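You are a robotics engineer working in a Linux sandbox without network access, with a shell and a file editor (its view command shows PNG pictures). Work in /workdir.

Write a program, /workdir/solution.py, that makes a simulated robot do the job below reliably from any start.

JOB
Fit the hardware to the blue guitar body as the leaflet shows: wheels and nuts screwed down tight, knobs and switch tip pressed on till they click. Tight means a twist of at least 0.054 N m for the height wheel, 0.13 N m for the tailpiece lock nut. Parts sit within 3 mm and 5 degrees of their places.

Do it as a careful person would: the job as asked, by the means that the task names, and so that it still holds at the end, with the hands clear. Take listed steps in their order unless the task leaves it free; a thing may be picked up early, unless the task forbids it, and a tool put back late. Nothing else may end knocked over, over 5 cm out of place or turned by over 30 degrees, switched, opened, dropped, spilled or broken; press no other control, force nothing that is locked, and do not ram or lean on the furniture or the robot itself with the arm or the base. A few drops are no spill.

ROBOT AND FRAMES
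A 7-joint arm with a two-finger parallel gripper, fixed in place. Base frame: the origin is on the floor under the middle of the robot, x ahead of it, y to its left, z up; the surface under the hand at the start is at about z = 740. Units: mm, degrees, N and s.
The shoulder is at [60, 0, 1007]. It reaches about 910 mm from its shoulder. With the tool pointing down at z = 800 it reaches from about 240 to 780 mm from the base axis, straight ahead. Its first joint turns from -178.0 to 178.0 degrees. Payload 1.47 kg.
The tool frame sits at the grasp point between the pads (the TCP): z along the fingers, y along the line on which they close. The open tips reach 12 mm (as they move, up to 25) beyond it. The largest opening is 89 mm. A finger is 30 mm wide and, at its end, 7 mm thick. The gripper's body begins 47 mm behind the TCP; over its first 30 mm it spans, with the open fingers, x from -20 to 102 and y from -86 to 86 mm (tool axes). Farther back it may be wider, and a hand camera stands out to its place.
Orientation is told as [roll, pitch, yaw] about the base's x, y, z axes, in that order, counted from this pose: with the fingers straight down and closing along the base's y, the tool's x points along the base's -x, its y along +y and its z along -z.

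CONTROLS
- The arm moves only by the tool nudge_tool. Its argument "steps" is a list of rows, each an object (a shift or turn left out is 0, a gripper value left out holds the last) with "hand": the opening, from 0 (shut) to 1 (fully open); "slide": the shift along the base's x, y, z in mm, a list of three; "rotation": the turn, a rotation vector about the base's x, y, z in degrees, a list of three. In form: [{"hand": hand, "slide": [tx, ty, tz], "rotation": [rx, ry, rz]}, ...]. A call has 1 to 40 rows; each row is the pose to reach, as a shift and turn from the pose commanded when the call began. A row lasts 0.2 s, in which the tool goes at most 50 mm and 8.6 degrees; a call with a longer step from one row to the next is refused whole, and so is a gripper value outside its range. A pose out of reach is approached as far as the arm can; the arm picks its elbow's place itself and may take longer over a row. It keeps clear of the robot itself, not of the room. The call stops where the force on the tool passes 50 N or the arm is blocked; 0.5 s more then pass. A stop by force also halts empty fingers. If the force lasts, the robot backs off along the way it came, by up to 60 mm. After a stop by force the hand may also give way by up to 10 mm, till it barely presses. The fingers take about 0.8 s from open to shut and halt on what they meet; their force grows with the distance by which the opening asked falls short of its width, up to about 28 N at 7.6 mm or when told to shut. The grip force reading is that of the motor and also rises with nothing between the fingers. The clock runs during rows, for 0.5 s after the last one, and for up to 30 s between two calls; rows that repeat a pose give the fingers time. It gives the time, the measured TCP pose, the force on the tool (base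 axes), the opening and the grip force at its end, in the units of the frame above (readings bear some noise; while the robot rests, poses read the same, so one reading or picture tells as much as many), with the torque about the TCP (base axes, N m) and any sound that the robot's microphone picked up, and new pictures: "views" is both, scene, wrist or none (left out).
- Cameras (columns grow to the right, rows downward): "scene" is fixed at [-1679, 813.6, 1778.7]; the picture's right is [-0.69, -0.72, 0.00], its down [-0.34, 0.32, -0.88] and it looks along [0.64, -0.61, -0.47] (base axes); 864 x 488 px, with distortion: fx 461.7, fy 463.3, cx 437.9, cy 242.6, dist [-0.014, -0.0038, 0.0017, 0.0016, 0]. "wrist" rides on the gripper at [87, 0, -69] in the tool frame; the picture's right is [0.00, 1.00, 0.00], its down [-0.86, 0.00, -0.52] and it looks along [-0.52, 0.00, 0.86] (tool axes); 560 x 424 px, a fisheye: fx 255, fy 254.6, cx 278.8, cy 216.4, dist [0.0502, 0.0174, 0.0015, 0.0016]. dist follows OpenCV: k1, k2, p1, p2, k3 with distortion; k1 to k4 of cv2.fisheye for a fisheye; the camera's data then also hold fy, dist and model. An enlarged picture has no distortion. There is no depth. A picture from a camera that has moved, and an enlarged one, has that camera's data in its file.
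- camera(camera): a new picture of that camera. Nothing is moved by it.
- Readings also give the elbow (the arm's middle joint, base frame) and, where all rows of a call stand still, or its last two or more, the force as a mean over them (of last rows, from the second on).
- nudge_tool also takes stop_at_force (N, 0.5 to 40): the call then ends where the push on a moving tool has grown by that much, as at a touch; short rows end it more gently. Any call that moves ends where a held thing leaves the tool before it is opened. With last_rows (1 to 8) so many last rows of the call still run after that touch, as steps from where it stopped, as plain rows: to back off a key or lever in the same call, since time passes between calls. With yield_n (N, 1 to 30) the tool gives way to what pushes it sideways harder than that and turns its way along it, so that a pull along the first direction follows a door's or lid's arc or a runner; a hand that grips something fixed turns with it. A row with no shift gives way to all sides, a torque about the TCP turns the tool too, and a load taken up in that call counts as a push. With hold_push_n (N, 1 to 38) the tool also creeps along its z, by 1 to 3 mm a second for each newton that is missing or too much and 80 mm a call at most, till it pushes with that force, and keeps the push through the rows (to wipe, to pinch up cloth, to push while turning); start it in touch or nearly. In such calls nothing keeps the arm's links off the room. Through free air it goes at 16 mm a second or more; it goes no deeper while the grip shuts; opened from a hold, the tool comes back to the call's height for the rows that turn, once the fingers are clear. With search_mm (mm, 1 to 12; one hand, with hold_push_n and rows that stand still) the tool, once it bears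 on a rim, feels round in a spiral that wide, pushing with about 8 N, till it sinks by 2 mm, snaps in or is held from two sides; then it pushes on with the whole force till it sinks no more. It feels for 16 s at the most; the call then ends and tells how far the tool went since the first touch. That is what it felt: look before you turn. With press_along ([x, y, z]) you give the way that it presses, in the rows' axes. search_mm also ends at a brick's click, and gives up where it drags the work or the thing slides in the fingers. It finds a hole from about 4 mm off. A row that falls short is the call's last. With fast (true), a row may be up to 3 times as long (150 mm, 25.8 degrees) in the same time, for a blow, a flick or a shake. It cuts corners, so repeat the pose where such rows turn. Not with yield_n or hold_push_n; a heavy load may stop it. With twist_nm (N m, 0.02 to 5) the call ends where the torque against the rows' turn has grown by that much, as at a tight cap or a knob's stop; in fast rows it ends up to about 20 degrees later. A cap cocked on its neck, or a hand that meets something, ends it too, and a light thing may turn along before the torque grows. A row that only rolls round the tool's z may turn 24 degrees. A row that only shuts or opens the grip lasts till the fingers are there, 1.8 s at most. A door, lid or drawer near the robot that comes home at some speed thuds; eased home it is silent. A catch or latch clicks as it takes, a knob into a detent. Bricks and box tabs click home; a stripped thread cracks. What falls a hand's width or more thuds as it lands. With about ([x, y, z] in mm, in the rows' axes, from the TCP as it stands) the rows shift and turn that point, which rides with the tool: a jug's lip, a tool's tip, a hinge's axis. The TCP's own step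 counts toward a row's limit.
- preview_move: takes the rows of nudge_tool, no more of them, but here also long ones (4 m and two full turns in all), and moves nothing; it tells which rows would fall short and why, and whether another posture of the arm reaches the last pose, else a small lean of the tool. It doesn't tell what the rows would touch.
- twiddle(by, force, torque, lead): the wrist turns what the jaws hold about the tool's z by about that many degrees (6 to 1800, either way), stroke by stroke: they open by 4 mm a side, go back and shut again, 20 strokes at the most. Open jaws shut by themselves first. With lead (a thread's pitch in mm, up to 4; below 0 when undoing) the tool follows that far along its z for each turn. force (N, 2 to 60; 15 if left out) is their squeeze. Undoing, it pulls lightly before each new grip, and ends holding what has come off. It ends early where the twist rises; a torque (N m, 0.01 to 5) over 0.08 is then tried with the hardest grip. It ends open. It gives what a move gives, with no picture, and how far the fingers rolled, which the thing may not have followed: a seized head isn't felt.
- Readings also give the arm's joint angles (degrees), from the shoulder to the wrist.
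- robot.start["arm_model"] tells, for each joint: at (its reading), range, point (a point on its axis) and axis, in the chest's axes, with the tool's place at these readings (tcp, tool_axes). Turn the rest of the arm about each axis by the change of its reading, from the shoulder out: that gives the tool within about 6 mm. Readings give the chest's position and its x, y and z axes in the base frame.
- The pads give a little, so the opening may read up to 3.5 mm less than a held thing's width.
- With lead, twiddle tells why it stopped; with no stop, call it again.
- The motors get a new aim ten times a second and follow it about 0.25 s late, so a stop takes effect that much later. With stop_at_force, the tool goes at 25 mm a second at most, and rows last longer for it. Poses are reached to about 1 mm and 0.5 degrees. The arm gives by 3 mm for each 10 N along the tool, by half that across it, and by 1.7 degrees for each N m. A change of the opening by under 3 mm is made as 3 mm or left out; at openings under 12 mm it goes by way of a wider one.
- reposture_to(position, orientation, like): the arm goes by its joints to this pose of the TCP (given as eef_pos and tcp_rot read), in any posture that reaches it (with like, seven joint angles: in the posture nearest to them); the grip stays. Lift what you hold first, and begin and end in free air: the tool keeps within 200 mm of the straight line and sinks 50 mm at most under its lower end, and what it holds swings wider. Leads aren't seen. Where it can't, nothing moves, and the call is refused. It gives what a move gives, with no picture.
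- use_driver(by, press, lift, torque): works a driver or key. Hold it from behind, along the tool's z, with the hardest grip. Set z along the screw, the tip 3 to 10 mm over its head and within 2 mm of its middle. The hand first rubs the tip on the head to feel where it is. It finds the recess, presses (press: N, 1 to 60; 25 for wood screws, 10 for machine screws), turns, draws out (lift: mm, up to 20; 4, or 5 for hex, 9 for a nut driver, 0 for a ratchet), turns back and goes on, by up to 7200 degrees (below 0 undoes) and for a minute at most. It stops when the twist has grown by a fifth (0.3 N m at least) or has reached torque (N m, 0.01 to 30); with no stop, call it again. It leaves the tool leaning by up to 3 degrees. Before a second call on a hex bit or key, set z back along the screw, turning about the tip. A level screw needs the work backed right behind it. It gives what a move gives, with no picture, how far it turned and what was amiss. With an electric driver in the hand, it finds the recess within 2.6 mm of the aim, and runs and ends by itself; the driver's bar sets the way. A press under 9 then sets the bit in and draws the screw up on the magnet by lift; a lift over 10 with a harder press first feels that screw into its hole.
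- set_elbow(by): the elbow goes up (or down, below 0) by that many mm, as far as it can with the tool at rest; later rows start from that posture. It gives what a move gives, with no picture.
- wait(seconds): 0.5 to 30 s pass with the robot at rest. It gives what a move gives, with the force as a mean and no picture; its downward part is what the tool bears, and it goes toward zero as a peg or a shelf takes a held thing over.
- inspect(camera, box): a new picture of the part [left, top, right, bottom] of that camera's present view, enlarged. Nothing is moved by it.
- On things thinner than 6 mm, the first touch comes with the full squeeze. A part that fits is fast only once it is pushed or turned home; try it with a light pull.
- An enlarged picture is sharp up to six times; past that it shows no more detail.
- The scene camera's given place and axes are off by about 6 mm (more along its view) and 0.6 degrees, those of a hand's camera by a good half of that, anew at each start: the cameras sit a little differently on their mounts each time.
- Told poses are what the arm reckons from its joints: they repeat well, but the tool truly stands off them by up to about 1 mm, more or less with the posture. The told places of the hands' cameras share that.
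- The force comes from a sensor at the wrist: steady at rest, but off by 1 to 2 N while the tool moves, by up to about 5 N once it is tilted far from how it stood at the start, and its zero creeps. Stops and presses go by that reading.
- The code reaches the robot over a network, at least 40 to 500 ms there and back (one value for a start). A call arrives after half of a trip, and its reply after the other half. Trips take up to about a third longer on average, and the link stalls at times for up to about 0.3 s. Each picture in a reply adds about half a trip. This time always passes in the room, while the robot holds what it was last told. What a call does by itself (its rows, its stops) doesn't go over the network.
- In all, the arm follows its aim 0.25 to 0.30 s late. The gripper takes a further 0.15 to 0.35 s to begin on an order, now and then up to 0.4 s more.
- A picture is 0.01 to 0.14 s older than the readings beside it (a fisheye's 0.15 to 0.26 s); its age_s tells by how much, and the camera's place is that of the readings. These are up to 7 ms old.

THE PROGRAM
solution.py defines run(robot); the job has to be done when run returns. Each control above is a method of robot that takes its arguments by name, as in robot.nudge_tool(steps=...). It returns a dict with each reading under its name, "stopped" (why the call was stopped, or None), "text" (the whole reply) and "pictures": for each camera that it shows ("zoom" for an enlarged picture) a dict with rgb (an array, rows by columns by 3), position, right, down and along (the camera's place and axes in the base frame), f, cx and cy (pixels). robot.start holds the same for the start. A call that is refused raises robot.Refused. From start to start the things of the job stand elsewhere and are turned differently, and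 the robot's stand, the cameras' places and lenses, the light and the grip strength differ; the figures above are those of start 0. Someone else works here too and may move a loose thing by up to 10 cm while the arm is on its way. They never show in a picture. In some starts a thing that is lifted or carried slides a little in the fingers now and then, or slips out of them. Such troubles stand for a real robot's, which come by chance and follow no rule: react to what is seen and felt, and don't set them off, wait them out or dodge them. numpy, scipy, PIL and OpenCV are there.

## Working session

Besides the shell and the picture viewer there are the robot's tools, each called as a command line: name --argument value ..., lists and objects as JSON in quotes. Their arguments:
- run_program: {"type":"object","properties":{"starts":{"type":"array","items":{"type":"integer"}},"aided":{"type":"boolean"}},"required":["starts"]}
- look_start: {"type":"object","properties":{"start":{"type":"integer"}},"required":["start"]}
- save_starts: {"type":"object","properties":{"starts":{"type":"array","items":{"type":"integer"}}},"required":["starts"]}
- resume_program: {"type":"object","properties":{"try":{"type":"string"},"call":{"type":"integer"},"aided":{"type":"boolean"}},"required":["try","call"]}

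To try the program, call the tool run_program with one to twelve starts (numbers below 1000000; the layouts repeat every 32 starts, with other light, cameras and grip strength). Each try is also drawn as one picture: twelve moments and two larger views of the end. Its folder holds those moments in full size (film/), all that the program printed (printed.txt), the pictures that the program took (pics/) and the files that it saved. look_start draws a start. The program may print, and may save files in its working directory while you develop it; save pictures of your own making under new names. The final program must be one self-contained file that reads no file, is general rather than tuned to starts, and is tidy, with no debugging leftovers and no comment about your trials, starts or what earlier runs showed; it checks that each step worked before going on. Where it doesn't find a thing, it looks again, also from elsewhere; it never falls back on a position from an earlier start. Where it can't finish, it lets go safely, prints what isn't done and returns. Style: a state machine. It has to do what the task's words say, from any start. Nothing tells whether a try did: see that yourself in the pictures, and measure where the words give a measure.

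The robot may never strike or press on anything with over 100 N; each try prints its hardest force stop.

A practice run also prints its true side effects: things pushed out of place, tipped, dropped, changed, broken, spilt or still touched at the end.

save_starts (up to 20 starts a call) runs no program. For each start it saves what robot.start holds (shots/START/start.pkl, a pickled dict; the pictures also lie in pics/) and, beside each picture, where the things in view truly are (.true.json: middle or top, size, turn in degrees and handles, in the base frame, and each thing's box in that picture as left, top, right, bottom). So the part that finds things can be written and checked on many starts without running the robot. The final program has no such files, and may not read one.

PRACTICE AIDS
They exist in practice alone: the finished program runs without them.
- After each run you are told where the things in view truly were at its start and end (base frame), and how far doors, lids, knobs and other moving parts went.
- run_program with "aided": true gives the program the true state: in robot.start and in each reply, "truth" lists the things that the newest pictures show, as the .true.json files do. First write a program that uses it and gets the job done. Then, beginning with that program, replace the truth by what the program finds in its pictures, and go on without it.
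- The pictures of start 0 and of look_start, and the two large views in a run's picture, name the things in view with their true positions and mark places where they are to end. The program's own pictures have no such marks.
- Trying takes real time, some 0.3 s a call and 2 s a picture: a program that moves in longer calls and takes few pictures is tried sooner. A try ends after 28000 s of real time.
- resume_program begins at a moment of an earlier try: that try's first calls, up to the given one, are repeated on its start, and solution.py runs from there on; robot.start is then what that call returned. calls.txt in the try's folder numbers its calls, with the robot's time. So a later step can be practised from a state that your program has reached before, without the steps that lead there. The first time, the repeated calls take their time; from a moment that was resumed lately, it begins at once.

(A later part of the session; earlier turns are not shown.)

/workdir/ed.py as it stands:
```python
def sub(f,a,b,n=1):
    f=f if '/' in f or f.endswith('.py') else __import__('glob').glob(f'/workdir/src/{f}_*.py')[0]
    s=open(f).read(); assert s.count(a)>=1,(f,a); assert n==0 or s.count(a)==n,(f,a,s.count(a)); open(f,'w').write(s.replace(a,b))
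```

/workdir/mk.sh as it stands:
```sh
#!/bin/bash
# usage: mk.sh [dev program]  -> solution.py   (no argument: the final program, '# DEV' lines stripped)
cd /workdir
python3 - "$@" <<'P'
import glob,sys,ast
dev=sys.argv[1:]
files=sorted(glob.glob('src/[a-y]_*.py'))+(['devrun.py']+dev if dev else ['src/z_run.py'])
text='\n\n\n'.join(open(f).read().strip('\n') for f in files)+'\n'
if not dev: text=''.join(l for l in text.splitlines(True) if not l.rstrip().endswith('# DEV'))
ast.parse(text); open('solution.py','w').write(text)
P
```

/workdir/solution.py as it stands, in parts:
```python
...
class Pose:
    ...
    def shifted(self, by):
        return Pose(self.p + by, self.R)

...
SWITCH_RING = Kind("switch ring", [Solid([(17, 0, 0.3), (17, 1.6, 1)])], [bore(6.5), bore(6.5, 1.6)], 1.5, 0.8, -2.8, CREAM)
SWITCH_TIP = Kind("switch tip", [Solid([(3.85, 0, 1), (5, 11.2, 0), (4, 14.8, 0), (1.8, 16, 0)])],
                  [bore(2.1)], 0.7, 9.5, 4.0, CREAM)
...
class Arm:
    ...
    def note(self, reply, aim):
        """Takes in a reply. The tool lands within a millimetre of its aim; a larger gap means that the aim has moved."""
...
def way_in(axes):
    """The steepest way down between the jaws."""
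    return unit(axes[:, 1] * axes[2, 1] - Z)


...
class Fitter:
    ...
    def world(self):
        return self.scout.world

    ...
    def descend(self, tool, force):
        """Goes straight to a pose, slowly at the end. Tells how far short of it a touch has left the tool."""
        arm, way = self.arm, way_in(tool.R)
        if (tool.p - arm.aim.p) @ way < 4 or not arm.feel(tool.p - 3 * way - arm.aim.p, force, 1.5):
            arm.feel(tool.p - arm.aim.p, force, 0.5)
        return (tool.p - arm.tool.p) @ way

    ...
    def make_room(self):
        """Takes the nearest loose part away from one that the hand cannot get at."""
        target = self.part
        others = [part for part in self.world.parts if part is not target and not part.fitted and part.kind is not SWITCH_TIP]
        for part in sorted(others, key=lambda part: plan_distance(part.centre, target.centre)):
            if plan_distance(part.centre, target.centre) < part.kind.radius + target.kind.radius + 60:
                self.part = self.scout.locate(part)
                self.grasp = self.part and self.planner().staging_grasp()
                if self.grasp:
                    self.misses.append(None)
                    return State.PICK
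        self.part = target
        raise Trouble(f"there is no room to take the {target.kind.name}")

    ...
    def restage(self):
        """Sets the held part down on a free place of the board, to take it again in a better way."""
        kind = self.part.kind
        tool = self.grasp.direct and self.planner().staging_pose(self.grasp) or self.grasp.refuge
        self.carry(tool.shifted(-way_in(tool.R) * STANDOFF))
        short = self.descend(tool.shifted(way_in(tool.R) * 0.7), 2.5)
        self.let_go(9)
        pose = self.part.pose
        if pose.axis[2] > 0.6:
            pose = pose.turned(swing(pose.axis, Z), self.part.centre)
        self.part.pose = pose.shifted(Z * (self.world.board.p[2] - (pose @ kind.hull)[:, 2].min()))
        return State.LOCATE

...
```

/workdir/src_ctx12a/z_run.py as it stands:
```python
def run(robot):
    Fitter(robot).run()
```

```bash
cd /workdir; cat src/e_arm.py src/d_parts.py
```

```text
# ---------------------------------------------------------------- the arm and its hand

FINGERS_DOWN = np.diag([-1.0, 1.0, -1.0])
FULL_OPENING = 88.9
PAD_SETBACK = 1.5
REST = np.array([0.0, 0, 0, 105, 0, 75, 0])


def tip_reach(opening):
    """How far the finger tips stand beyond the TCP; they swing on links."""
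    return math.sqrt(55.0 ** 2 - (opening / 2 - 9) ** 2) - 29.9


def hand_axes(yaw, lean=(0, 0, 0)):
    """Tool axes with the camera's side towards a bearing, then leaned by a rotation vector in degrees."""
    return spin(np.radians(lean)) @ turn(Z, yaw + 180) @ FINGERS_DOWN


def yaw_and_lean(R):
    lean = swing(-Z, R[:, 2])
    return bearing(lean.T @ R[:, 0]), turn_vector(lean)


def hand_boxes(opening):
    """The hand as boxes (low corner, high corner) in tool axes: each finger from its tip up, then the rest."""
    tip, y = tip_reach(opening), opening / 2
    finger = [((-15, y, tip - 40), (15, y + 2, tip - PAD_SETBACK)), ((-16, y + 2, tip - 42), (16, y + 7, tip)),
              ((-9, y + 7, tip - 36), (9, y + 14, tip - 6.5)), ((-18, y + 1, tip - 54), (18, y + 24, tip - 36)),
              ((-18, min(y + 1, 12), -77), (18, y + 41, tip - 50))]
    mirrored = [((low[0], -high[1], low[2]), (high[0], -low[1], high[2])) for low, high in finger]
    rest = [((-20, -48, -77), (102, 48, -47)), ((-54, -58, -150), (106, 58, -77)), ((-46, -46, -290), (46, 46, -150))]
    return np.array(finger + mirrored + rest, float)


def behind_hand(points, eye, opening):
    """Which points (tool axes) the fingers or the palm hide from an eye."""
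    boxes = np.vstack([hand_boxes(opening)[:10], [((-20, -48, -77), (20, 48, -47))]])
    rays = (points - eye)[..., None, :]
    rays = np.where(np.abs(rays) < 1e-9, 1e-9, rays)
    a, b = (boxes[:, 0] - eye) / rays, (boxes[:, 1] - eye) / rays
    enter, leave = np.minimum(a, b).max(-1), np.maximum(a, b).min(-1)
    return ((enter < leave) & (enter < 1) & (leave > 0)).any(-1)


def finger_edges(opening):
    """The sides of the finger ends as the hand's camera sees them, in tool axes."""
    tip, rows = tip_reach(opening), []
    for side in (1, -1):
        for x, y, low, high in ((15, 6.8, -10, -3), (-15, 0.2, -28, -4)):
            faces = (X, side * Y) if x > 0 else (-X, -side * Y)
            rows += [[x, side * (opening / 2 + y), tip + z, *Z, *faces[0], *faces[1], 0] for z in np.linspace(low, high, 15)]
    return Edges(rows)


def box_points(low, high, spacing):
    """Points on the faces of a box."""
    ticks = [np.linspace(a, b, int((b - a) / spacing) + 2) for a, b in zip(low, high)]
    grid = np.stack(np.meshgrid(*ticks), -1).reshape(-1, 3)
    return grid[(np.isclose(grid, low) | np.isclose(grid, high)).any(1)]


@functools.lru_cache(maxsize=None)
def hand_points(opening):
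    """Points on the finger ends, and points on the rest of the hand."""
    boxes = hand_boxes(opening)
    ends = [0, 1, 2, 5, 6, 7]
    return (np.vstack([box_points(*boxes[i], 3.5) for i in ends]),
            np.vstack([box_points(*box, 14) for i, box in enumerate(boxes) if i not in ends]))


class Trouble(Exception):
    """A step did not work as planned."""


class Arm:
    """Moves the tool, and knows which poses the joints allow."""

    def __init__(self, robot):
        self.robot = robot
        model = robot.start["arm_model"]
        chest = Pose(robot.start["chest position"], np.array(robot.start["chest axes"]).T)
        self.zero, self.limits = np.array(model["at"]), np.array(model["range"])
        self.points, self.axes = chest @ np.array(model["point"]), unit(np.array(model["axis"]) @ chest.R.T)
        self.shoulder = self.points[1]
        self.bias, self.clicks = np.zeros(3), 0
        self.note(robot.start, Pose())
        self.home = self.tool

    def note(self, reply, aim):
        """Takes in a reply. The tool lands within a millimetre of its aim; a larger gap means that the aim has moved."""
        axes = Rotation.from_euler("xyz", reply["tcp_rot"], degrees=True).as_matrix() @ FINGERS_DOWN
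        self.tool = Pose(reply["eef_pos"] - self.bias, axes)
        shift, twist = self.tool.p - aim.p, turn_vector(axes @ aim.R.T)
        shift *= np.where(np.abs(shift) > 1.1, 1, 0.2)
        twist *= 1 if np.abs(twist).max() > 0.7 else 0.2
        self.aim = Pose(aim.p + shift, spin(np.radians(twist)) @ aim.R)
        self.joints = np.array(reply["joint angles"])
        self.opening, self.squeeze = reply["gripper_width"], reply["finger_force"]
        self.force, self.torque = np.array(reply["contact_force"]), np.array(reply["wrist_torque"])
        self.stopped = reply["stopped"]
        self.clicks += any(line.startswith("heard") and ("snap" in line or "click" in line) for line in reply["text"].splitlines())

    def chain(self, joints):
        """The tool's pose, and the joints' points and axes, at given readings."""
        link, points, axes = Pose(), [], []
        for point, axis, change in zip(self.points, self.axes, np.radians(joints - self.zero)):
            points.append(link @ point)
            axes.append(link.R @ axis)
            R = spin(axis * change)
            link = link @ Pose(point - R @ point, R)
        return link @ self.home, np.array(points), np.array(axes)

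    def azimuth(self, point):
        return bearing(point - self.shoulder)

    def roll_of(self, pose):
        """About the last joint's reading for a pose."""
        return wrap(self.azimuth(pose.p - 247 * pose.axis) - yaw_and_lean(pose.R)[0])

    def posture(self, pose, margin=6.0):
        """Joint readings for a pose with the elbow up and room to spare, or None."""
        if np.linalg.norm(pose.p - 247 * pose.axis - self.shoulder) > 725:
            return None
        q = REST + [self.azimuth(pose.p - 247 * pose.axis), 0, 0, 0, 0, 0, self.roll_of(pose)]
        freedom = np.array([1, 1, 0.02, 1, 1, 1, 1])
        for _ in range(25):
            tool, points, axes = self.chain(q)
            error = np.r_[pose.p - tool.p, 200 * cv2.Rodrigues(pose.R @ tool.R.T)[0].ravel()]
            if np.linalg.norm(error) < 1:
                spare = np.minimum(q - self.limits[:, 0], self.limits[:, 1] - q).min()
                bent = np.linalg.norm(points[5] - self.shoulder) < 647 - 0.4 * margin
                return q if spare > margin and bent and q[5] > 12 else None
            J = np.vstack([np.cross(axes, tool.p - points).T, 200 * axes.T])
            step = np.degrees(freedom * (J.T @ np.linalg.solve(J * freedom @ J.T + 50 * np.eye(6), error)))
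            q += step * min(1, 25 / np.abs(step).max())
        return None

    def between(self, start, end, share):
        """A pose on the straight way between two, turning the way that the last joint allows."""
        (yaw0, lean0), (yaw1, lean1) = yaw_and_lean(start.R), yaw_and_lean(end.R)
        sweep = wrap(self.azimuth(end.p - 247 * end.axis) - self.azimuth(start.p - 247 * start.axis))
        near = self.joints[6] if start is self.aim else 0
        twist = sweep - self.roll_of(end) + near + wrap(self.roll_of(start) - near)
        if abs(wrap(yaw1 - yaw0)) < 15:
            twist = wrap(yaw1 - yaw0)
        return Pose(start.p + share * (end.p - start.p), hand_axes(yaw0 + share * twist, lean0 + share * (lean1 - lean0)))

    def route(self, goal):
        """Poses close together from the tool to a goal. If the hand has to lean much, each joint turns evenly.

        On a straight way the wrist could come to stand straight, and the arm would then twist itself.
        """
        ends = [self.posture(pose, 0) for pose in (self.aim, goal)] if angle(self.aim.axis, goal.axis) > 20 else [None]
        if any(joints is None for joints in ends):
            count = int(np.linalg.norm(goal.p - self.aim.p) / 12 + abs(self.roll_of(goal) - self.roll_of(self.aim)) / 8) + 2
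            return [self.between(self.aim, goal, i / count) for i in range(count + 1)]
        count = int(np.linalg.norm(goal.p - self.aim.p) / 12 + np.abs(ends[1] - ends[0]).max() / 6) + 2
        return [self.aim, *(self.chain(joints)[0] for joints in np.linspace(*ends, count + 1)[1:-1]), goal]

    def way(self, poses, stride=40.0):
        """Poses a row apart that lead from the tool through the given ones."""
        rows = [self.aim]
        for end in poses:
            start = rows[-1]
            fine = [self.between(start, end, share) for share in np.linspace(0, 1, 5)]
            turned = sum(np.linalg.norm(turn_vector(b.R @ a.R.T)) for a, b in zip(fine, fine[1:]))
            count = math.ceil(max(np.linalg.norm(end.p - start.p) / stride, turned / 7.5, 1))
            rows += [self.between(start, end, (i + 1) / count) for i in range(count)]
        return rows[1:]

    def send(self, poses, opening=None, **options):
        """One call, with a row for each pose."""
        start = self.aim
        rows = [{"slide": (pose.p - start.p).tolist(), "rotation": turn_vector(pose.R @ start.R.T).tolist()} for pose in poses]
        if opening is not None:
            rows[0]["hand"] = float(np.clip(opening / FULL_OPENING, 0, 1))
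        self.note(self.robot.nudge_tool(steps=rows, **options), poses[-1])

    def move(self, *poses, opening=None, stride=40.0):
        """Goes through poses in free air."""
        left = self.way(poses, stride)
        while left:
            count = 1
            while count < min(len(left), 39) and np.linalg.norm(turn_vector(left[count].R @ self.aim.R.T)) < 170:
                count += 1
            goal = left[count - 1]
            self.send(left[:count] + [goal], opening)
            if self.stopped or np.linalg.norm(self.tool.p - goal.p) > 8 or np.linalg.norm(turn_vector(self.tool.R @ goal.R.T)) > 5:
                raise Trouble(f"the arm did not get where it was sent ({self.stopped})")
            left, opening = left[count:], None

    def reach(self, pose):
        """Makes a short move in free air, and makes it again if the tool lands beside the pose."""
        for _ in range(3):
            self.move(pose, stride=3)
            if np.abs(self.tool.p - pose.p).max() < 0.65:
                break
            self.aim = Pose(self.tool.p, self.aim.R)

    def raise_elbow(self):
        """Rolls of the tool make the elbow sink sideways; this brings it back up."""
        upright = self.posture(self.tool, 0)
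        if upright is not None and np.abs(self.joints - upright)[[2, 4]].max() > 20 and abs(self.joints[2]) < 90:
            self.note(self.robot.set_elbow(by=300), self.aim)

    def untangle(self):
        """If the joints have strayed from their usual posture, lifts the hand and turns them back, step by step."""
        self.raise_elbow()
        usual = self.posture(self.tool, 0)
        if usual is not None and np.abs(self.joints - usual).max() < 90:
            return
        with contextlib.suppress(Trouble):
            self.move(Pose([*self.tool.p[:2], max(self.tool.p[2], self.shoulder[2] - 40)], self.tool.R))
        rest = REST + [wrap(self.joints[0] + self.joints[2]), 0, 0, 0, 0, 0, 0]
        raised = np.where([0, 1, 0, 1, 0, 0, 0], rest, self.joints)
        for joints in [*np.linspace(self.joints, raised, 3)[1:], *np.linspace(raised, rest, 6)[1:]]:
            pose = self.chain(joints)[0]
            angles = Rotation.from_matrix(pose.R @ FINGERS_DOWN.T).as_euler("xyz", degrees=True)
            with contextlib.suppress(self.robot.Refused):
                self.note(self.robot.reposture_to(position=pose.p.tolist(), orientation=angles.tolist(), like=joints.tolist()), pose)

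    def grip(self, opening):
        self.send([self.aim] * 3, opening)

    def feel(self, shift, force, stride=1.0, twist=0.0, about=None):
        """Moves by a shift till something pushes back; tells whether it did. twist: degrees about an upright through a point."""
        count = int(np.clip(math.ceil(np.linalg.norm(shift) / stride), 1, 40))
        shares = (np.arange(count) + 1) / count
        about = self.aim.p if about is None else about
        self.send([self.aim.turned(turn(Z, twist * s), about).shifted(shift * s) for s in shares], stop_at_force=force)
        return bool(self.stopped)

    def twiddle(self, **options):
        """Turns what the jaws hold; tells how many degrees the fingers rolled."""
        reply = self.robot.twiddle(**options)
        self.note(reply, self.aim)
        return abs(reply["fingers rolled"])

    def pull_tight(self):
        """Shuts the jaws, rolls them clockwise and opens them again. Tells the greatest twist that was held against them."""
        opening, slack, twists = self.opening, self.torque[2], []
        self.grip(0)
        for _ in range(8):
            self.send([self.aim.turned(turn(-Z, degrees), self.aim.p) for degrees in (2, 4, 6)])
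            twists.append(self.torque[2])
        self.grip(opening)
        note("pull", slack, self.torque[2], twists, self.squeeze)  # DEV
        return max(twists) - np.mean([slack, self.torque[2]])


# ---------------------------------------------------------------- the things of the job (mm)

BODY_OUTLINE = [
    (210, -6), (208, 50), (202, 78), (192, 102), (177, 123), (158, 138), (138, 148), (117, 154), (90, 154), (66, 150),
    (49, 144), (28, 133), (-13, 112), (-30, 105), (-48, 103), (-61, 106), (-102, 122), (-124, 126), (-145, 127),
    (-165, 126), (-188, 118), (-196, 110), (-204, 98), (-206, 90), (-204, 78), (-192, 66), (-171, 56), (-162, 49),
    (-155, 40), (-150, 28), (-143, 27), (-143, -27), (-148, -28), (-145, -48), (-146, -56), (-150, -62), (-165, -76),
    (-170, -86), (-169, -96), (-164, -106), (-156, -114), (-146, -118), (-132, -120), (-112, -121), (-83, -117),
    (-37, -105), (-25, -104), (-17, -106), (0, -112), (26, -131), (44, -142), (70, -152), (96, -156), (119, -156),
    (144, -151), (162, -142), (177, -128), (192, -106), (202, -79), (208, -50)]
BODY_HEIGHT = 44.0
BOARD_HALF, BOARD_HEIGHT, BOARD_RIM = (450.0, 175.0), 13.0, 4.0
BENCH_FRONT, BENCH_HALF = -210.0, 645.0
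CAVITY_HALF, CAVITY_DEPTH = (19.85, 35.85), 17.0

# Places on the body: from the middle of its top, towards the tail and away from the knobs.
NECK_CAVITY, BRIDGE_CAVITY, SWITCH = (-91, 0), (11, 0), (-111, 84)
POSTS, STUDS = [(55, 37), (55, -37)], [(99, 41), (99, -41)]
INNER_POTS, OUTER_POTS = [(71, -88), (123, -76)], [(101, -128), (153, -112)]

POST = [Solid([(2, 0, 0), (2, 18, 0.3), (1, 19, 1)])]
STUD = [Solid([(3, 0, 0), (3, 25, 0.3), (2, 26, 1)])]
POT = [Solid([(3, 2, 0), (3, 10.1, 1), (2.17, 11, 1)])]
LEVER = [Solid([(6, 0, 0), (6, 5, 0.5), (5, 6, 1)]), Solid([(3.6, 6, 0), (3.6, 11.5, 1)]),
         Solid([(1.75, 11.5, 0), (1.75, 21.4, 0.3), (1.16, 22, 1)])]
FITTINGS = ([(at, POST) for at in POSTS] + [(at, STUD) for at in STUDS]
            + [(at, POT) for at in INNER_POTS + OUTER_POTS] + [(SWITCH, LEVER)])

GREY, CREAM, YELLOW, ANY_TINT = (-1, 0.23), (-1, 0.45), (0.23, 1), (-1, 1)


def joined(list_of_edges):
    return sum(list_of_edges[1:], list_of_edges[0])


class Kind:
    """A kind of part: its solids about its foot's middle, the lines drawn on it, and how it is held.

    pitch: spacing of its edge points; tint: how much redder than blue it may look;
    waist: height at which the jaws meet it; tips: height of the finger tips when it is held upright;
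    beneath: solids that do not show from above.
    """

    def __init__(self, name, solids, marks, pitch, waist, tips, tint=GREY, beneath=()):
        self.name, self.pitch, self.waist, self.tips, self.tint = name, pitch, waist, tips, tint
        self.solids = [*solids, *beneath]
        self.edges = joined([s.edges(pitch) for s in solids] + marks)
        self.hull = np.vstack([s.hull() for s in self.solids])
        self.half, self.height = self.hull[:, :2].max(0), self.hull[:, 2].max()
        self.middle = Z * self.height / 2
        self.radius = np.linalg.norm(self.hull - self.middle, axis=1).max()
        self.round = not solids[0].half.any()

    def distance(self, points):
        return np.min([s.distance(points) for s in self.solids], 0)


def eased(radius, height, edge, half):
    """A solid whose upper and lower edges are rounded."""
    lower = [(radius - edge + 0.01, 0, 0), (radius - 0.3 * edge, 0.3 * edge, 0.4), (radius, edge, 0)]
    return Solid(lower + [(r, height - z, crease) for r, z, crease in lower[::-1]], half, sides=16)


def bore(radius, height=0.0, y=0.0):
    """The mouth of a hole, in a part's foot or at a height in its top."""
    return marking((0, y, height), radius, facing=1 if height else -1, pitch=0.8 if y == 0 else 1.2)


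def bores(spacing, radius, height):
    return [bore(radius, z, y) for y in (-spacing, spacing) for z in (0, height)]


def knob(name, tint):
    return Kind(name, [Solid([(12.5, 0, 1), (11.9, 12.5, 0.4), (10.6, 14, 0.4)])],
                [marking((0, 0, 14.2), 7), bore(3.3)], 1.3, 6.5, 3.0, tint)


def humbucker(name, tint):
    poles = [marking((x, y, 26.5), 2.3) for x in (-9, 9) for y in range(-25, 26, 10)]
    return Kind(name, [eased(2.2, 26.2, 2.2, (16.75, 32.75))], poles, 2.0, 13, 15, tint)


SADDLES = [Solid([(0.1, 10.1, 0), (0.1, 13.3, 0.7)], (1.2, 4.1), (0, 10.4 * (i - 2.5), 0), 4) for i in range(6)]
SPACER = Kind("spacer", [Solid([(6.5, 0, 1), (6.5, 7.6, 1)])], [bore(3.3), bore(3.3, 7.6)], 0.9, 3.8, 1.0)
WHEEL = Kind("height wheel", [Solid([(8.85, 2.5, 1), (8.85, 6.8, 1)])], [bore(4.5), bore(2.3), bore(2.3, 6.8)],
             1.0, 4.6, 0.0, YELLOW, beneath=[Solid([(4.5, 0, 1), (4.5, 2.5, 0)])])
TAILPIECE = Kind("tailpiece", [eased(8.9, 11, 1.0, (0, 41))], bores(41, 3.8, 11), 2.0, 5.5, 1.5)
BRIDGE = Kind("bridge", [eased(6.4, 10.1, 0.7, (0, 36.6)), *SADDLES], bores(37, 2.6, 10.1), 1.8, 5, 1.3)
NUT = Kind("lock nut", [Solid([(8.35, 0, 1), (8.35, 9, 0.5), (7.7, 9.1, 0), (7.6, 10.3, 0), (7, 11, 1)])],
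           [bore(3.2)], 1.0, 4.8, 2.2)
BLACK_HUMBUCKER, GOLD_HUMBUCKER = humbucker("black humbucker", GREY), humbucker("gold humbucker", YELLOW)
PICKUP_RING = Kind("pickup ring", [Solid([(2, 0, 1), (2, 6.7, 1)], (21, 43.5))],
                   [marking((0, 0, z), 0.01, (19.5, 35.4), 1 if z else -1, 2.0) for z in (0, 6.7)], 2.0, 3.3, 0.8, ANY_TINT)
AMBER_KNOB, BLACK_KNOB = knob("amber knob", YELLOW), knob("black knob", GREY)
SWITCH_RING = Kind("switch ring", [Solid([(17, 0, 0.3), (17, 1.6, 1)])], [bore(6.5), bore(6.5, 1.6)], 1.5, 0.8, -2.8, CREAM)
SWITCH_TIP = Kind("switch tip", [Solid([(3.85, 0, 1), (5, 11.2, 0), (4, 14.8, 0), (1.8, 16, 0)])],
                  [bore(2.1)], 0.7, 9.5, 4.0, CREAM)
TIP_LYING_HEIGHT, TIP_LYING_TILT = 4.8, 88.7

# Kinds of the same shape; kinds that are the same either way up; kinds that may lie so low that the fingers go to the ground.
SHAPES = [[SPACER], [WHEEL], [NUT], [SWITCH_TIP], [SWITCH_RING], [AMBER_KNOB, BLACK_KNOB],
          [TAILPIECE], [BRIDGE], [PICKUP_RING], [GOLD_HUMBUCKER, BLACK_HUMBUCKER]]
REVERSIBLE = [SPACER, TAILPIECE, PICKUP_RING, SWITCH_RING]
LOW_KINDS = [WHEEL, SWITCH_RING, SWITCH_TIP]


class Step(NamedTuple):
    """A part's place, and the heights of its foot over the body: clear of its pin or rim, caught on it, and home.

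    snug: the height to which it slides, if it has to be screwed (with a lead, to a torque) or pressed from there.
    """
    kind: Kind
    at: tuple
    clear: float
    caught: float
    home: float
    snug: float = None
    lead: float = 0.0
    torque: float = 0.0
    clicks: bool = False


# In the leaflet's order.
STEPS = [*(Step(SPACER, at, 26, 23.5, 0) for at in STUDS),
         *(Step(WHEEL, at, 19, 16.5, 0, snug=2.5, lead=0.7, torque=0.054) for at in POSTS),
         Step(TAILPIECE, (99, 0), 26, 23, 7.6),
         Step(BRIDGE, (55, 0), 19, 16, 6.8),
         *(Step(NUT, at, 26, 25.1, 18.5, snug=24.5, lead=1.0, torque=0.13) for at in STUDS),
         Step(BLACK_HUMBUCKER, BRIDGE_CAVITY, 0, -3.5, -15.8),
         Step(GOLD_HUMBUCKER, NECK_CAVITY, 0, -3.5, -15.8),
         *(Step(PICKUP_RING, at, 10.4, 7, 0) for at in (BRIDGE_CAVITY, NECK_CAVITY)),
         *(Step(AMBER_KNOB, at, 11, 8.5, 2.6, snug=3.6, clicks=True) for at in INNER_POTS),
         *(Step(BLACK_KNOB, at, 11, 8.5, 2.6, snug=3.6, clicks=True) for at in OUTER_POTS),
         Step(SWITCH_RING, SWITCH, 6, 4.7, 0),
         Step(SWITCH_TIP, SWITCH, 22, 19.5, 12, snug=17, clicks=True)]

# The work board's stands: place, the parts that wait on them, and the stand itself.
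STAND_HEIGHT = 8.0
PEG = [Solid([(5, 0, 0), (5, 8, 1)]), Solid([(2, 8, 0), (2, 12, 1)])]
RAILS = [block((-19, y - 3, 0), (19, y + 3, 8)) for y in (-41, 41)]
STANDS = [((275, -125), WHEEL, PEG), ((330, -125), WHEEL, PEG), ((275, -68), SPACER, PEG), ((330, -68), SPACER, PEG),
          ((400, -100), SWITCH_RING, [Solid([(11, 0, 0), (11, 8, 1)]), Solid([(5.5, 8, 0), (5.5, 12, 1)])]),
          ((400, -25), None, [Solid([(6, 0, 0), (6, 8, 1)]), Solid([(1.5, 8, 0), (1.5, 12, 1)])]),
          ((-325, 0), PICKUP_RING, RAILS), ((-405, 0), PICKUP_RING, RAILS)]


def body_edges():
    """Edges of the bare body: its outline, and its exact features."""
    path = np.column_stack([BODY_OUTLINE, np.zeros(len(BODY_OUTLINE))])
    outline = swept_edges(path, 0 * path, [(0, -BODY_HEIGHT, 0), (0, -1.5, 1)], 5.0)
    cavities = [marking((*at, -0.15), 0.5, np.subtract(CAVITY_HALF, 0.5), pitch=2.0) for at in (NECK_CAVITY, BRIDGE_CAVITY)]
    fittings = [s.edges(1.0).placed(Pose((*at, 0))) for at, solids in FITTINGS for s in solids]
    return outline, joined(cavities + fittings)


OUTLINE_EDGES, EXACT_EDGES = body_edges()
BOARD_EDGES = (Solid([(0.01, -BOARD_HEIGHT, 1), (0.01, 0, 1)], BOARD_HALF, sides=4).edges(2.0)
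               + marking((0, 0, 0), 0.01, np.subtract(BOARD_HALF, BOARD_RIM), pitch=2.0))
```

```bash
cd /workdir; cp -r src src_ctx13a; cat > e12.py <<'E'
from ed import sub
sub('m', """        others = [part for part in self.world.parts if part is not target and not part.fitted and part.kind is not SWITCH_TIP]
""", """        others = [part for part in self.world.parts
                  if part is not target and not part.fitted and part.kind not in (SWITCH_RING, SWITCH_TIP)]
""")
sub('m', """        short = self.descend(tool.shifted(way_in(tool.R) * 0.7), 2.5)
        note("set down short", short, "lean",""", """        self.descend(tool.shifted(way_in(tool.R) * 0.7), 2.5)
        note("set down short", (tool.p - self.arm.tool.p) @ way_in(tool.R) + 0.7, "lean",""")
sub('e', """        self.joints = np.array(reply["joint angles"])
        self.opening, self.squeeze = reply["gripper_width"], reply["finger_force"]
""", """        self.joints, self.opening = np.array(reply["joint angles"]), reply["gripper_width"]
""")
sub('e', """twists, self.squeeze)""", """twists)""")
E
python3 e12.py; grep -n squeeze dev*.py p_*.py | head; ./mk.sh; python3 t_names.py; awk 'length>130' solution.py | head -30; wc solution.py
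```

```text
unused local outward swept_edges
unused local path hull
unused local normals hull
unused local tip finger_edges
unused local y finger_edges
unused local faces finger_edges
unused local start send
unused local lack travel
unused local sweeps resting_axes
unused local rise slopes_near
unused local outline search
unused local across pinches
unused local cost pinches
unused local cost staging_grasp
unused local spot staging_pose
unused local top press
unused ['POST', 'POT', 'STUD', 'block', 'run']
methods unused ['survey', 'next_step', 'plan', 'make_room', 'pick', 'hover', 'insert', 'screw', 'press', 'check', 'recover', 'give_up']
attrs unused set()
long [1381, 1385, 1449, 1679, 1743, 1764] 2318
        keep = (np.minimum(row, column) >= 0) & (row < self.maps.shape[1] + 2 * border) & (column < self.maps.shape[2] + 2 * border)
        self.clicks += any(line.startswith("heard") and ("snap" in line or "click" in line) for line in reply["text"].splitlines())
            if self.stopped or np.linalg.norm(self.tool.p - goal.p) > 8 or np.linalg.norm(turn_vector(self.tool.R @ goal.R.T)) > 5:
                self.note(self.robot.reposture_to(position=pose.p.tolist(), orientation=angles.tolist(), like=joints.tolist()), pose)
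        return [kind for kind in kinds if sum(part.kind is kind for part in self.parts) < sum(step.kind is kind for step in STEPS)]
        self.parts = [other for other in self.parts if other.fitted or part.kind.distance(part.pose.local(other.centre)) > 0] + [part]
            if seen > 0.6 and not near and hand_clearance(relief, tool, opening, 8) > 12 and self.arm.posture(tool, 12) is not None:
        eyes.seat = Pose(np.mean([seat.p for seat in seats], 0), Rotation.from_matrix([seat.R for seat in seats]).mean().as_matrix())
        seen = fit_pose(finger_edges(fingers.opening), fingers.tool, [fingers], (1.5, 1, 0.5, 0.5), (1, 1, 0.01, 0.01, 0.01, 0.01))
        moved = share > 0.4 and plan_distance(rough @ (200, 0, 0), world.body @ (200, 0, 0)) + plan_distance(rough.p, world.body.p) > 20
        views = [self.look(world.body @ (u, v, 220), patch(world.body, (u - 70, u + 70), (v - 70, v + 70))) for u, v in ((-60, 25), (105, -45))]
        world.board = fit_pose(BOARD_EDGES, world.board, [view for _, view in views], (3, 2, 1), (1, 1, 0.01, 0.001, 0.001, 0.1), hidden)
                self.reachable[key] = self.relief.clearance(np.vstack([np.linspace(points[3], points[5], 6), points[6:]]), 60) > 62
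            choices.append((abs(self.arm.roll_of(tool)) + 0.3 * np.linalg.norm(turn_vector(tool.R @ grasp.tool.R.T)), place, tool))
            costs = (down_cost[:, None] + drop_cost(overhang[:, None] - downs @ OFFSETS.T)).min(0) + grip_cost(part.kind, held, OFFSETS)
            choices += [(cost + costs[i], axes, line, width, OFFSETS[i]) for i in np.flatnonzero((costs < np.inf) & (lowest > floor))]
        cost += 0.2 * np.maximum(np.abs(reach - 480) - 100, 0) + sum(10 * (plan_distance(points, tool.p) < 60) for tool in self.shunned)
                pad = np.array([*touch[:2], hull[:, 2].min() + 2.5 + 16 * abs(axes[2, 0])]) - 3 * way + turn(Z, 90 * side) @ way * aside
        return next((part for step, part in self.placed.items() if self.step.kind is PICKUP_RING and step.at == self.step.at), None)
            views.append(self.eyes.shoot(np.vstack([ball(self.arm.tool @ self.grasp.held @ kind.middle, kind.radius + 6), place])))
        self.grasp = self.grasp._replace(held=view.tool.inverse() @ Pose(expected.p + shift, expected.R if kind.round else seen.R))
            if min(heights) > np.median(heights) - 1 or self.poke(POKES[np.argmin(heights)], max(heights) + 2) > min(heights) + 0.6:
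            fits = [fit_pose(kind.edges, expected.shifted(Z * up), views, (2, 2, 1.2, 1.2, 0.7, 0.5, 0.5), (2, 2, 2, 3, 3, 3), hidden)
  2318  14885 120686 solution.py
```

```bash
cd /workdir; cat src/j_scout.py src/i_find.py
```

```text
ZONE_HALF = 125.0
NEAR_ZONES = [(180, -105), (390, -105), (390, 105), (180, 105), (-190, 105), (-400, 105), (-400, -105), (-190, -105)]
FAR_ZONES = [(0, -105), (0, 105), (580, -105), (580, 105), (-590, 105), (-590, -105)]


class Scout:
    """Finds out where everything is."""

    def __init__(self, robot, arm, eyes):
        self.robot, self.arm, self.eyes = robot, arm, eyes
        self.world = None

    def look(self, eye, points, relief=None):
        """A view of some points from eye, or None if the camera cannot get there."""
        relief = relief or self.world.relief()
        tool = self.eyes.stance(relief, eye, points, self.arm.opening)
        if tool is None:
            return None
        try:
            travel(self.arm, relief, tool)
        except Trouble:
            self.arm.untangle()
            return None
        return self.eyes.shoot(points)

    def find_body(self):
        arm, eyes = self.arm, self.eyes
        picture = self.robot.start["pictures"]["wrist"]
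        for azimuth in (0, 50, -50, 100, -100, None):
            camera = arm.tool @ eyes.seat
            body, match = rough_body(picture["rgb"], lambda points: eyes.fisheye(camera.local(points)))
            if match > 0.4:
                break
            if azimuth is None:
                raise Trouble("the guitar body is not in sight")
            arm.move(Pose([*arm.tool.p[:2], ROUGH_BENCH + 350], arm.tool.R))
            arm.move(Pose(heading(azimuth) * 400 + Z * (ROUGH_BENCH + 350), hand_axes(azimuth)))
            picture = self.robot.camera(camera="wrist")["pictures"]["wrist"]
        arm.move(Pose([*arm.tool.p[:2], max(arm.tool.p[2], ROUGH_BENCH + 330)], arm.tool.R), opening=FULL_OPENING)
        self.world = World(body)
        view = self.look(body @ (0, 30, 360), patch(body, (-230, 250), (-170, 170)))
        if view is None:
            raise Trouble("the guitar body is out of reach")
        body, match = rough_body(view.rgb, view.project)
        body = fit_pose(OUTLINE_EDGES, body, [view], (10, 10, 6, 6, 3, 3), (20, 20, 1, 0.05, 0.05, 5), behind())
        self.world = World(body)

    def true_camera(self):
        """Feels the height of the body, then fits the camera's mount to views of the body from all round."""
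        arm, eyes, world = self.arm, self.eyes, self.world
        relief, spot = world.relief(), world.body @ (-35, -55, 0)
        above = Pose(spot + Z * (tip_reach(20) + 12), hand_axes(arm.azimuth(spot)))
        travel(arm, relief, above, opening=20)
        fingers = eyes.shoot(arm.tool @ ball(Z * 12, 24))
        if not arm.feel(-Z * 24, 2.0, 0.6):
            raise Trouble("the body's top was not felt")
        body = Pose([*world.body.p[:2], arm.tool.p[2] - tip_reach(arm.opening)], world.body.R)
        arm.move(above)
        views, tools = [], []
        stations = [((-50, 25), (-125, 65), (-45, 95)), ((100, -40), (45, 165), (-140, 50))]
        for (at, *ranges), way in zip(stations, (1, -1)):
            for roll, height in ((-150, 110), (-90, 70), (-30, 110), (30, 70), (90, 110), (150, 70))[::way]:
                spot = body @ (*at, height)
                travel(arm, relief, Pose(spot, hand_axes(arm.azimuth(spot) - roll)), opening=FULL_OPENING)
                tools.append(arm.tool)
                views.append(eyes.shoot(patch(body, *ranges, 10)))
        seats = [tool.inverse() @ view.told for tool, view in zip(tools, views)]
        eyes.seat = Pose(np.mean([seat.p for seat in seats], 0), Rotation.from_matrix([seat.R for seat in seats]).mean().as_matrix())
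        arm.bias = np.mean([tool.p - (view.told @ eyes.seat.inverse()).p for tool, view in zip(tools, views)], 0)
        arm.aim = arm.aim.shifted(-arm.bias)
        body, eyes.mount = calibrate(body, views)
        match = agreement(EXACT_EDGES, body, views, behind())[0]
        if match < 0.45:
            raise Trouble("the body's fittings are not where its outline puts them")
        fingers.camera, fingers.tool = fingers.told @ eyes.mount, fingers.told @ eyes.seat.inverse()
        seen = fit_pose(finger_edges(fingers.opening), fingers.tool, [fingers], (1.5, 1, 0.5, 0.5), (1, 1, 0.01, 0.01, 0.01, 0.01))
        eyes.grip_offset = fingers.tool.local(seen.p) * Y
        self.world = World(body)

    def find_leaflet(self):
        world = self.world
        for u in (90, 0, 180):
            view = self.look(world.body @ (u, 80, 360), patch(world.board, (u - 290, u + 290), (170, 280), -BOARD_HEIGHT))
            leaflet = view and leaflet_edge(world, view)
            if leaflet:
                world.leaflet, world.leaflet_half = leaflet, LEAFLET_HALF
                break

    def follow_body(self):
        """Looks at the body again, as it may have been moved."""
        world = self.world
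        view = self.look(world.body @ (0, 20, 330), patch(world.body, (-300, 300), (-220, 220)))
        if view is None:
            raise Trouble("the guitar body is out of reach")
        rough, share = rough_body(view.rgb, view.project)
        moved = share > 0.4 and plan_distance(rough @ (200, 0, 0), world.body @ (200, 0, 0)) + plan_distance(rough.p, world.body.p) > 20
        body = Pose([*rough.p[:2], world.body.p[2]], rough.R) if moved else world.body
        slack = (20, 20, 0.01, 0.01, 0.01, 5)
        world.move_body(fit_pose(OUTLINE_EDGES, body, [view], (12, 12, 8, 6, 4, 3, 2), slack, behind()))
        views = [self.look(world.body @ (u, v, 220), patch(world.body, (u - 70, u + 70), (v - 70, v + 70))) for u, v in ((-60, 25), (105, -45))]
        hidden = behind(world.relief(pins=False))
        world.move_body(fit_pose(EXACT_EDGES, world.body, [v for v in views if v], (3, 3, 2, 2, 1, 1, 0.6), slack, hidden))

    def views_round(self, centre, radius, without=()):
        """Close views of a place from three sides, steeper where something is in the way."""
        relief, views = self.world.relief(), []
        others, first = self.world.relief(without, pins=False), yaw_and_lean(self.arm.tool.R)[0]
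        rim = np.array([centre + heading(a) * 8 for a in range(0, 360, 45)])
        rim[:, 2] = max(centre[2], others.at(centre))
        for side in (0, 120, 240):
            for aside, up in ((75, 185), (50, 195), (25, 200), (0, 215), (-40, 240)):
                eye = centre + heading(first + side) * aside + Z * up
                view = (aside <= 0 or others.hides(rim, eye).mean() < 0.4) and self.look(eye, ball(centre, radius), relief)
                if view:
                    views.append(view)
                    break
        return views

    def examine(self, spot, size):
        """The part at a spot where something of about a size (radius) lies, or None."""
        small = size < SMALL
        views = self.views_round(spot + Z * (3 if small else 7), 32 if small else 75)
        shapes = [kinds for kinds in SHAPES if (kinds[0].radius < SMALL or not small)]
        part = recognise(self.world, views, spot, 12 if small else 32, shapes) if len(views) > 1 else None
        if part and not small and part.kind.radius < SMALL:
            return self.examine(part.centre - Z * 3, part.kind.radius)
        return part

    def look_at_stands(self, kind):
        """Looks whether parts of a kind are on their stands."""
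        for part in self.world.parts_on_stands():
            if part.kind is kind and self.world.missing([kind]):
                self.world.add(part)
                self.locate(part)

    def locate(self, part):
        """Looks closely at a part that is thought to lie at its pose. Gives it as it is seen, or None."""
        world, kind = self.world, part.kind
        views = self.views_round(part.centre, kind.radius + 20, [part])
        world.parts.remove(part)
        if len(views) < 2:
            return None
        hidden = behind(world.relief(pins=False))
        pose = refine(kind, part.pose, views, hidden)
        if match(kind, pose, views, hidden)[0] > 0.6 and angle(pose.axis, Z) < 5 and has_tint(kind, pose, views):
            found = settle(world, kind, pose, views, hidden)
        else:
            found = recognise(world, views, part.centre, 20, [[kind]])
        if found:
            world.add(found)
        return found

    def search(self, zones, on_body, kinds):
        """Looks over zones (middles in the board's frame) and examines what shows. Tells whether all of the kinds are found."""
        world, marks, views = self.world, [np.zeros((0, 3))], []
        for u, v in zones:
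            points = patch(world.board, (u - ZONE_HALF, u + ZONE_HALF), (max(v - ZONE_HALF, BENCH_FRONT - 20), v + ZONE_HALF))
            for nearer in (1, 0.8, 0.6):
                view = self.look(world.board @ (u * nearer, v * nearer, 300), points)
                if view:
                    views.append(((u, v), view))
                    break
        hidden = behind(world.relief())
        world.board = fit_pose(BOARD_EDGES, world.board, [view for _, view in views], (3, 2, 1), (1, 1, 0.01, 0.001, 0.001, 0.1), hidden)
        marks = np.vstack(marks + [unexplained(world, view, middle, ZONE_HALF, on_body) for middle, view in views])
        world.clutter = marks
        views.clear()
        for _ in range(30):
            cluster = likeliest_cluster(marks)
            if cluster is None or not world.missing(kinds):
                break
            spot, size = cluster
            radii = [kind.radius for kind in world.missing(kinds)]
            part = self.examine(spot, max(size, min(radii)))
            if not part and 12 < size and max(size, min(radii)) < SMALL < max(radii):
                part = self.examine(spot, SMALL)
            if part:
                world.add(part)
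                outline = cv2.convexHull((part.pose @ part.kind.hull)[:, :2].astype(np.float32))
                marks = marks[[cv2.pointPolygonTest(outline, (x, y), True) < -0.6 * part.kind.height - 4 for x, y, _ in marks]]
                world.clutter = marks
            else:
                marks = marks[plan_distance(marks, spot) > size + 1]
        return not world.missing(kinds)


# ---------------------------------------------------------------- telling the parts

GRID = 2.0
SMALL = 20.0

# A humbucker's edges alone make up some of those of a pickup ring round it; the ring has to show a greater share.
RING_SHARE = 0.53


def unexplained(world, view, middle, half, on_body):
    """The places round a point of the board's frame where a view shows edges or colours that nothing known accounts for."""
    relief, surfaces = world.relief(), world.ground()
    u, v = (np.arange(m - half, m + half, GRID) for m in middle)
    local = level(np.dstack(np.meshgrid(u, v)).reshape(-1, 2))
    points = world.board @ local
    ground = surfaces.at(points)
    points[:, 2] = ground + 3
    uv = view.project(points)
    limit = np.maximum(ground if on_body else 0, world.board.p[2]) + 1
    free = view.shows(uv) & (relief.at(points, 2) < limit)
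    along, back = world.leaflet.local(points)[:, :2].T
    free &= (np.abs(along) > world.leaflet_half + 10) | (back < -6)
    free[free] = ~behind(relief)(points[free], view)
    free = cv2.erode(free.reshape(len(v), len(u)).astype(np.uint8), np.ones((5, 5), np.uint8), borderValue=1)
    strength = sample(EdgeMap(view, 2, 0, [(BOARD_EDGES, world.board)]).maps.max(0).astype(np.float32), uv / 2)
    free *= ((local[:, 1] > BENCH_FRONT + 1) & (np.abs(local[:, 0]) < BENCH_HALF)).reshape(free.shape)
    flat = (free.ravel() > 0) & (surfaces.at(points, 8) == surfaces.at(points, -8))
    odd = off_colour(sample(cv2.blur(view.rgb, (3, 3)), uv), np.where(flat, ground, 0))
    return points[without_lines(free * ((strength > 20) | odd).reshape(free.shape)).ravel() > 0]


def off_colour(colours, surfaces):
    """Which colours differ from the usual one of their surface (a number above zero), other than by shade."""
    colours, odd = np.sqrt(colours + 12.0), np.zeros(len(colours), bool)
    for on in (surfaces == surface for surface in np.unique(surfaces[surfaces > 0])):
        usual = np.median(colours[on], 0)
        shade = np.clip(colours[on] @ usual / (usual @ usual), 0.3, 1.2)
        odd[on] = np.linalg.norm(colours[on] - shade[:, None] * usual, axis=1) > 2.2
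    return odd


def without_lines(marks):
    """A mask without its thin lines. Small outlines are filled first, so that a faint part stays."""
    filled = cv2.morphologyEx(marks, cv2.MORPH_CLOSE, cv2.getStructuringElement(cv2.MORPH_ELLIPSE, (9, 9)), borderValue=0)
    marks, filled = (cv2.morphologyEx(mask, cv2.MORPH_OPEN, np.ones((3, 3), np.uint8), borderValue=0) for mask in (marks, filled))
    _, labels, boxes, _ = cv2.connectedComponentsWithStats(filled)
    return np.where(boxes[labels, 2:4].max(-1) * GRID < 2 * SMALL, filled, marks)


def likeliest_cluster(points):
    """Of the groups of points that hang together, the middle and radius of the one most like a part; or None."""
    if len(points) == 0:
        return None
    cells = np.rint((points[:, :2] - points[:, :2].min(0)) / GRID).astype(int)
    image = np.zeros(cells.max(0) + 1, np.uint8)
    image[tuple(cells.T)] = 1
    count, labels = cv2.connectedComponents(cv2.dilate(image, np.ones((3, 3), np.uint8)))
    best = (0, None)
    for label in range(1, count):
        group = points[labels[tuple(cells.T)] == label]
        middle, radius = cv2.minEnclosingCircle(group[:, :2].astype(np.float32))
        rank = min(len(group), 2 * radius ** 2) * (1 if radius < 62 else 0.001)
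        if radius >= 62:
            middle, radius = group[plan_distance(group[:, :2], middle).argmax(), :2], 50
        if len(group) > 10 and rank > best[0]:
            best = (rank, (np.array([*middle, np.median(group[:, 2])]), radius))
    return best[1]


def resting_axes(kind, slopes):
    """The ways a part may lie; one that is not round lies on a face, level or on one of the slopes (rotations)."""
    if kind.round:
        return [turn(heading(a), tilt) for tilt in np.arange(9) * 22.5
                for a in np.linspace(0, 360, 1 + int(23 * math.sin(math.radians(tilt))), endpoint=False)]
    sweeps = ((0, 180), (90, 180)) if kind in REVERSIBLE else ((0, 180), (90, 360), (180, 180))
    return [slope @ turn(Z, yaw) @ turn(Y, roll)
            for slope in slopes for roll, sweep in sweeps for yaw in np.arange(0, sweep, 200 / kind.half[1])]


def slopes_near(world, spot, radius):
    """Level, and the tilts of a thing that leans on an edge of the board or the body, or on what stands on them."""
    local, relief = world.board.local(spot), world.relief()
    tilts = [(world.board.R[:, k] * np.sign(local[k]), tilt)
             for k in (0, 1) if abs(abs(local[k]) - BOARD_HALF[k]) < radius for tilt in (12, 24, 36)]
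    for way in map(heading, range(0, 360, 45)):
        rise = relief.at(spot - way * np.arange(5, radius, 3)[:, None], 3).max(initial=0) - relief.at(spot + way * radius)
        tilts += [(way, tilt) for tilt, least in ((16, 6), (35, 30), (55, 30)) if rise > least]
    return [np.eye(3)] + [turn(np.cross(Z, way), tilt) for way, tilt in tilts]


def has_tint(kind, pose, views):
    colours = []
    for view in views:
        points, centre = projected_edges(kind.edges, pose, view)[0], pose @ kind.middle
        uv = view.project(centre + 0.85 * (points - centre))
        colours.append(sample(view.rgb, uv[view.shows(uv)]).astype(float))
    red, _, blue = np.vstack([*colours, np.zeros((1, 3))]).T
    return kind.tint[0] < np.percentile((red - blue) / (red + blue + 20), 70) <= kind.tint[1]


def match(kind, pose, views, hidden):
    """The share of a part's edges that views show, and the length of edge that this rests on."""
    share, count = agreement(kind.edges, pose, views, hidden, 0.25 + kind.radius / 200)
    return share, count * kind.pitch / len(views)


def settle(world, kind, pose, views, hidden):
    """A part at a pose that fits the views: the right way up if either will do; level, and on what bears it, if it nearly is."""
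    outward = unit((pose.p - world.board.p) * [1, 1, 0])
    if kind in REVERSIBLE and pose.axis @ (Z + 0.4 * outward) < 0:
        pose = pose.turned(turn(pose.R[:, 1], 180), pose @ kind.middle)
    centre = pose @ kind.middle
    rise = world.ground().at(centre) + TIP_LYING_HEIGHT - centre[2]
    if kind is SWITCH_TIP and abs(angle(pose.axis, Z) - TIP_LYING_TILT) < 9 and abs(rise) < 1.5:
        pose = pose.turned(turn(np.cross(Z, pose.axis), TIP_LYING_TILT - angle(pose.axis, Z)), centre).shifted(Z * rise)
    up = Z * np.sign(pose.axis[2])
    if angle(pose.axis, up) < 6:
        pose = pose.turned(swing(pose.axis, up), centre)
        pose = fit_pose(kind.edges, pose, views, (0.7, 0.5, 0.5), (2, 2, 2, 0.01, 0.01, 2), hidden)
        rises = np.array([world.ground().at(centre), world.board.p[2] + STAND_HEIGHT]) - (pose @ kind.hull)[:, 2].min()
        pose = pose.shifted(Z * rises[np.abs(rises) < 1.5].sum())
    return Part(kind, pose, fresh=True)


def refine(kind, pose, views, hidden):
    reaches = [min(reach, max(kind.radius / 6, 2)) for reach in (4, 4, 3, 3, 2, 2, 1.2, 1.2, 0.7, 0.5, 0.5)]
    return fit_pose(kind.edges, pose, views, reaches, (4, 4, 4, 15, 15, 15), hidden)


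def recognise(world, views, spot, reach, shapes):
    """The part, of one of the shapes, that views show within reach of a spot; or None."""
    ground, pins, hidden = world.ground(), world.relief(world.parts), behind(world.relief(pins=False))
    levels = np.r_[ground.at(ball(spot, 14)), world.relief().at(spot)]
    spot = np.array([*spot[:2], (levels.min() + levels.max()) / 2])
    across, up = np.linspace(-reach, reach, 41), np.linspace(-1, 1, 15) * (np.ptp(levels) / 2 + 1.5)
    offsets = np.stack(np.meshgrid(across, across, up), -1).reshape(-1, 3)
    maps, lookups = [], []
    for view in views:
        cells = np.rint((view.project(spot + offsets) - view.project(spot)) / 4).astype(int)
        maps.append(EdgeMap(view, 4, np.abs(cells).max(), [(BOARD_EDGES, world.board)]))
        lookups.append((cells + maps[-1].span) @ [1, 2 * maps[-1].span + 1])
    best = (0, None, None)
    for kinds in shapes:
        kind, guesses, tried = kinds[0], [], []
        for R in resting_axes(kind, slopes_near(world, spot, kind.radius)):
            pose = Pose(spot - R @ kind.middle - Z * ((kind.hull - kind.middle) @ R[2]).min(), R)
            scores = sum(m.scores(kind.edges, pose).ravel()[lookup] for m, lookup in zip(maps, lookups))
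            guesses.append((scores.max(), pose.shifted(offsets[scores.argmax()])))
        for _, pose in sorted(guesses, key=lambda guess: -guess[0])[:60]:
            if sum(angle(pose.axis, axis) < 50 for axis in tried) > 3:
                continue
            tried.append(pose.axis)
            pose = refine(kind, pose, views, hidden)
            share, length = match(kind, pose, views, hidden)
            merit = (share - 0.3) * length * (0.7 if kind is BRIDGE and pose.axis[2] < -0.5 else 1)
            others = [part for part in world.parts if kind is not PICKUP_RING or part.kind is kind or share < RING_SHARE]
            taken = any(part.kind.distance(part.pose.local(pose @ kind.middle)) < 0 for part in others)
            taken |= kind not in REVERSIBLE and pose.axis[2] < 0.5 and pins.clearance(pose @ kind.middle[None]) < 0
            if merit > best[0] and share > 0.45 and not taken and ground.clearance(pose @ kind.hull, -3) > -3.5:
                named = [k for k in kinds if has_tint(k, pose, views)]
                best = (merit, named[0], pose) if named else best
    merit, kind, pose = best
    return settle(world, kind, pose, views, hidden) if kind and merit > 1.2 * kind.radius else None


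def follow(edges, pose, view, search, slack, hidden, axes=np.eye(3)):
    """Fits a shape to one view, first looking for it up to search mm aside. Gives its pose and the share of edges met."""
    scale = view.scale(pose.p)
    shift = EdgeMap(view, 3, math.ceil(search * scale / 3)).best_shift(edges, pose, hidden)
    guess = pose.shifted(view.on_level(view.project(pose.p) + shift, pose.p[2]) - pose.p)
    fits = [fit_pose(edges, start, [view], (1.5, 1.2, 0.8, 0.5, 0.5), slack, hidden, axes) for start in (pose, guess)]
    shares = [agreement(edges, fit, [view], hidden, 0.35)[0] for fit in fits]
    better = int(shares[1] > 1.15 * shares[0])
    return fits[better], shares[better]
```

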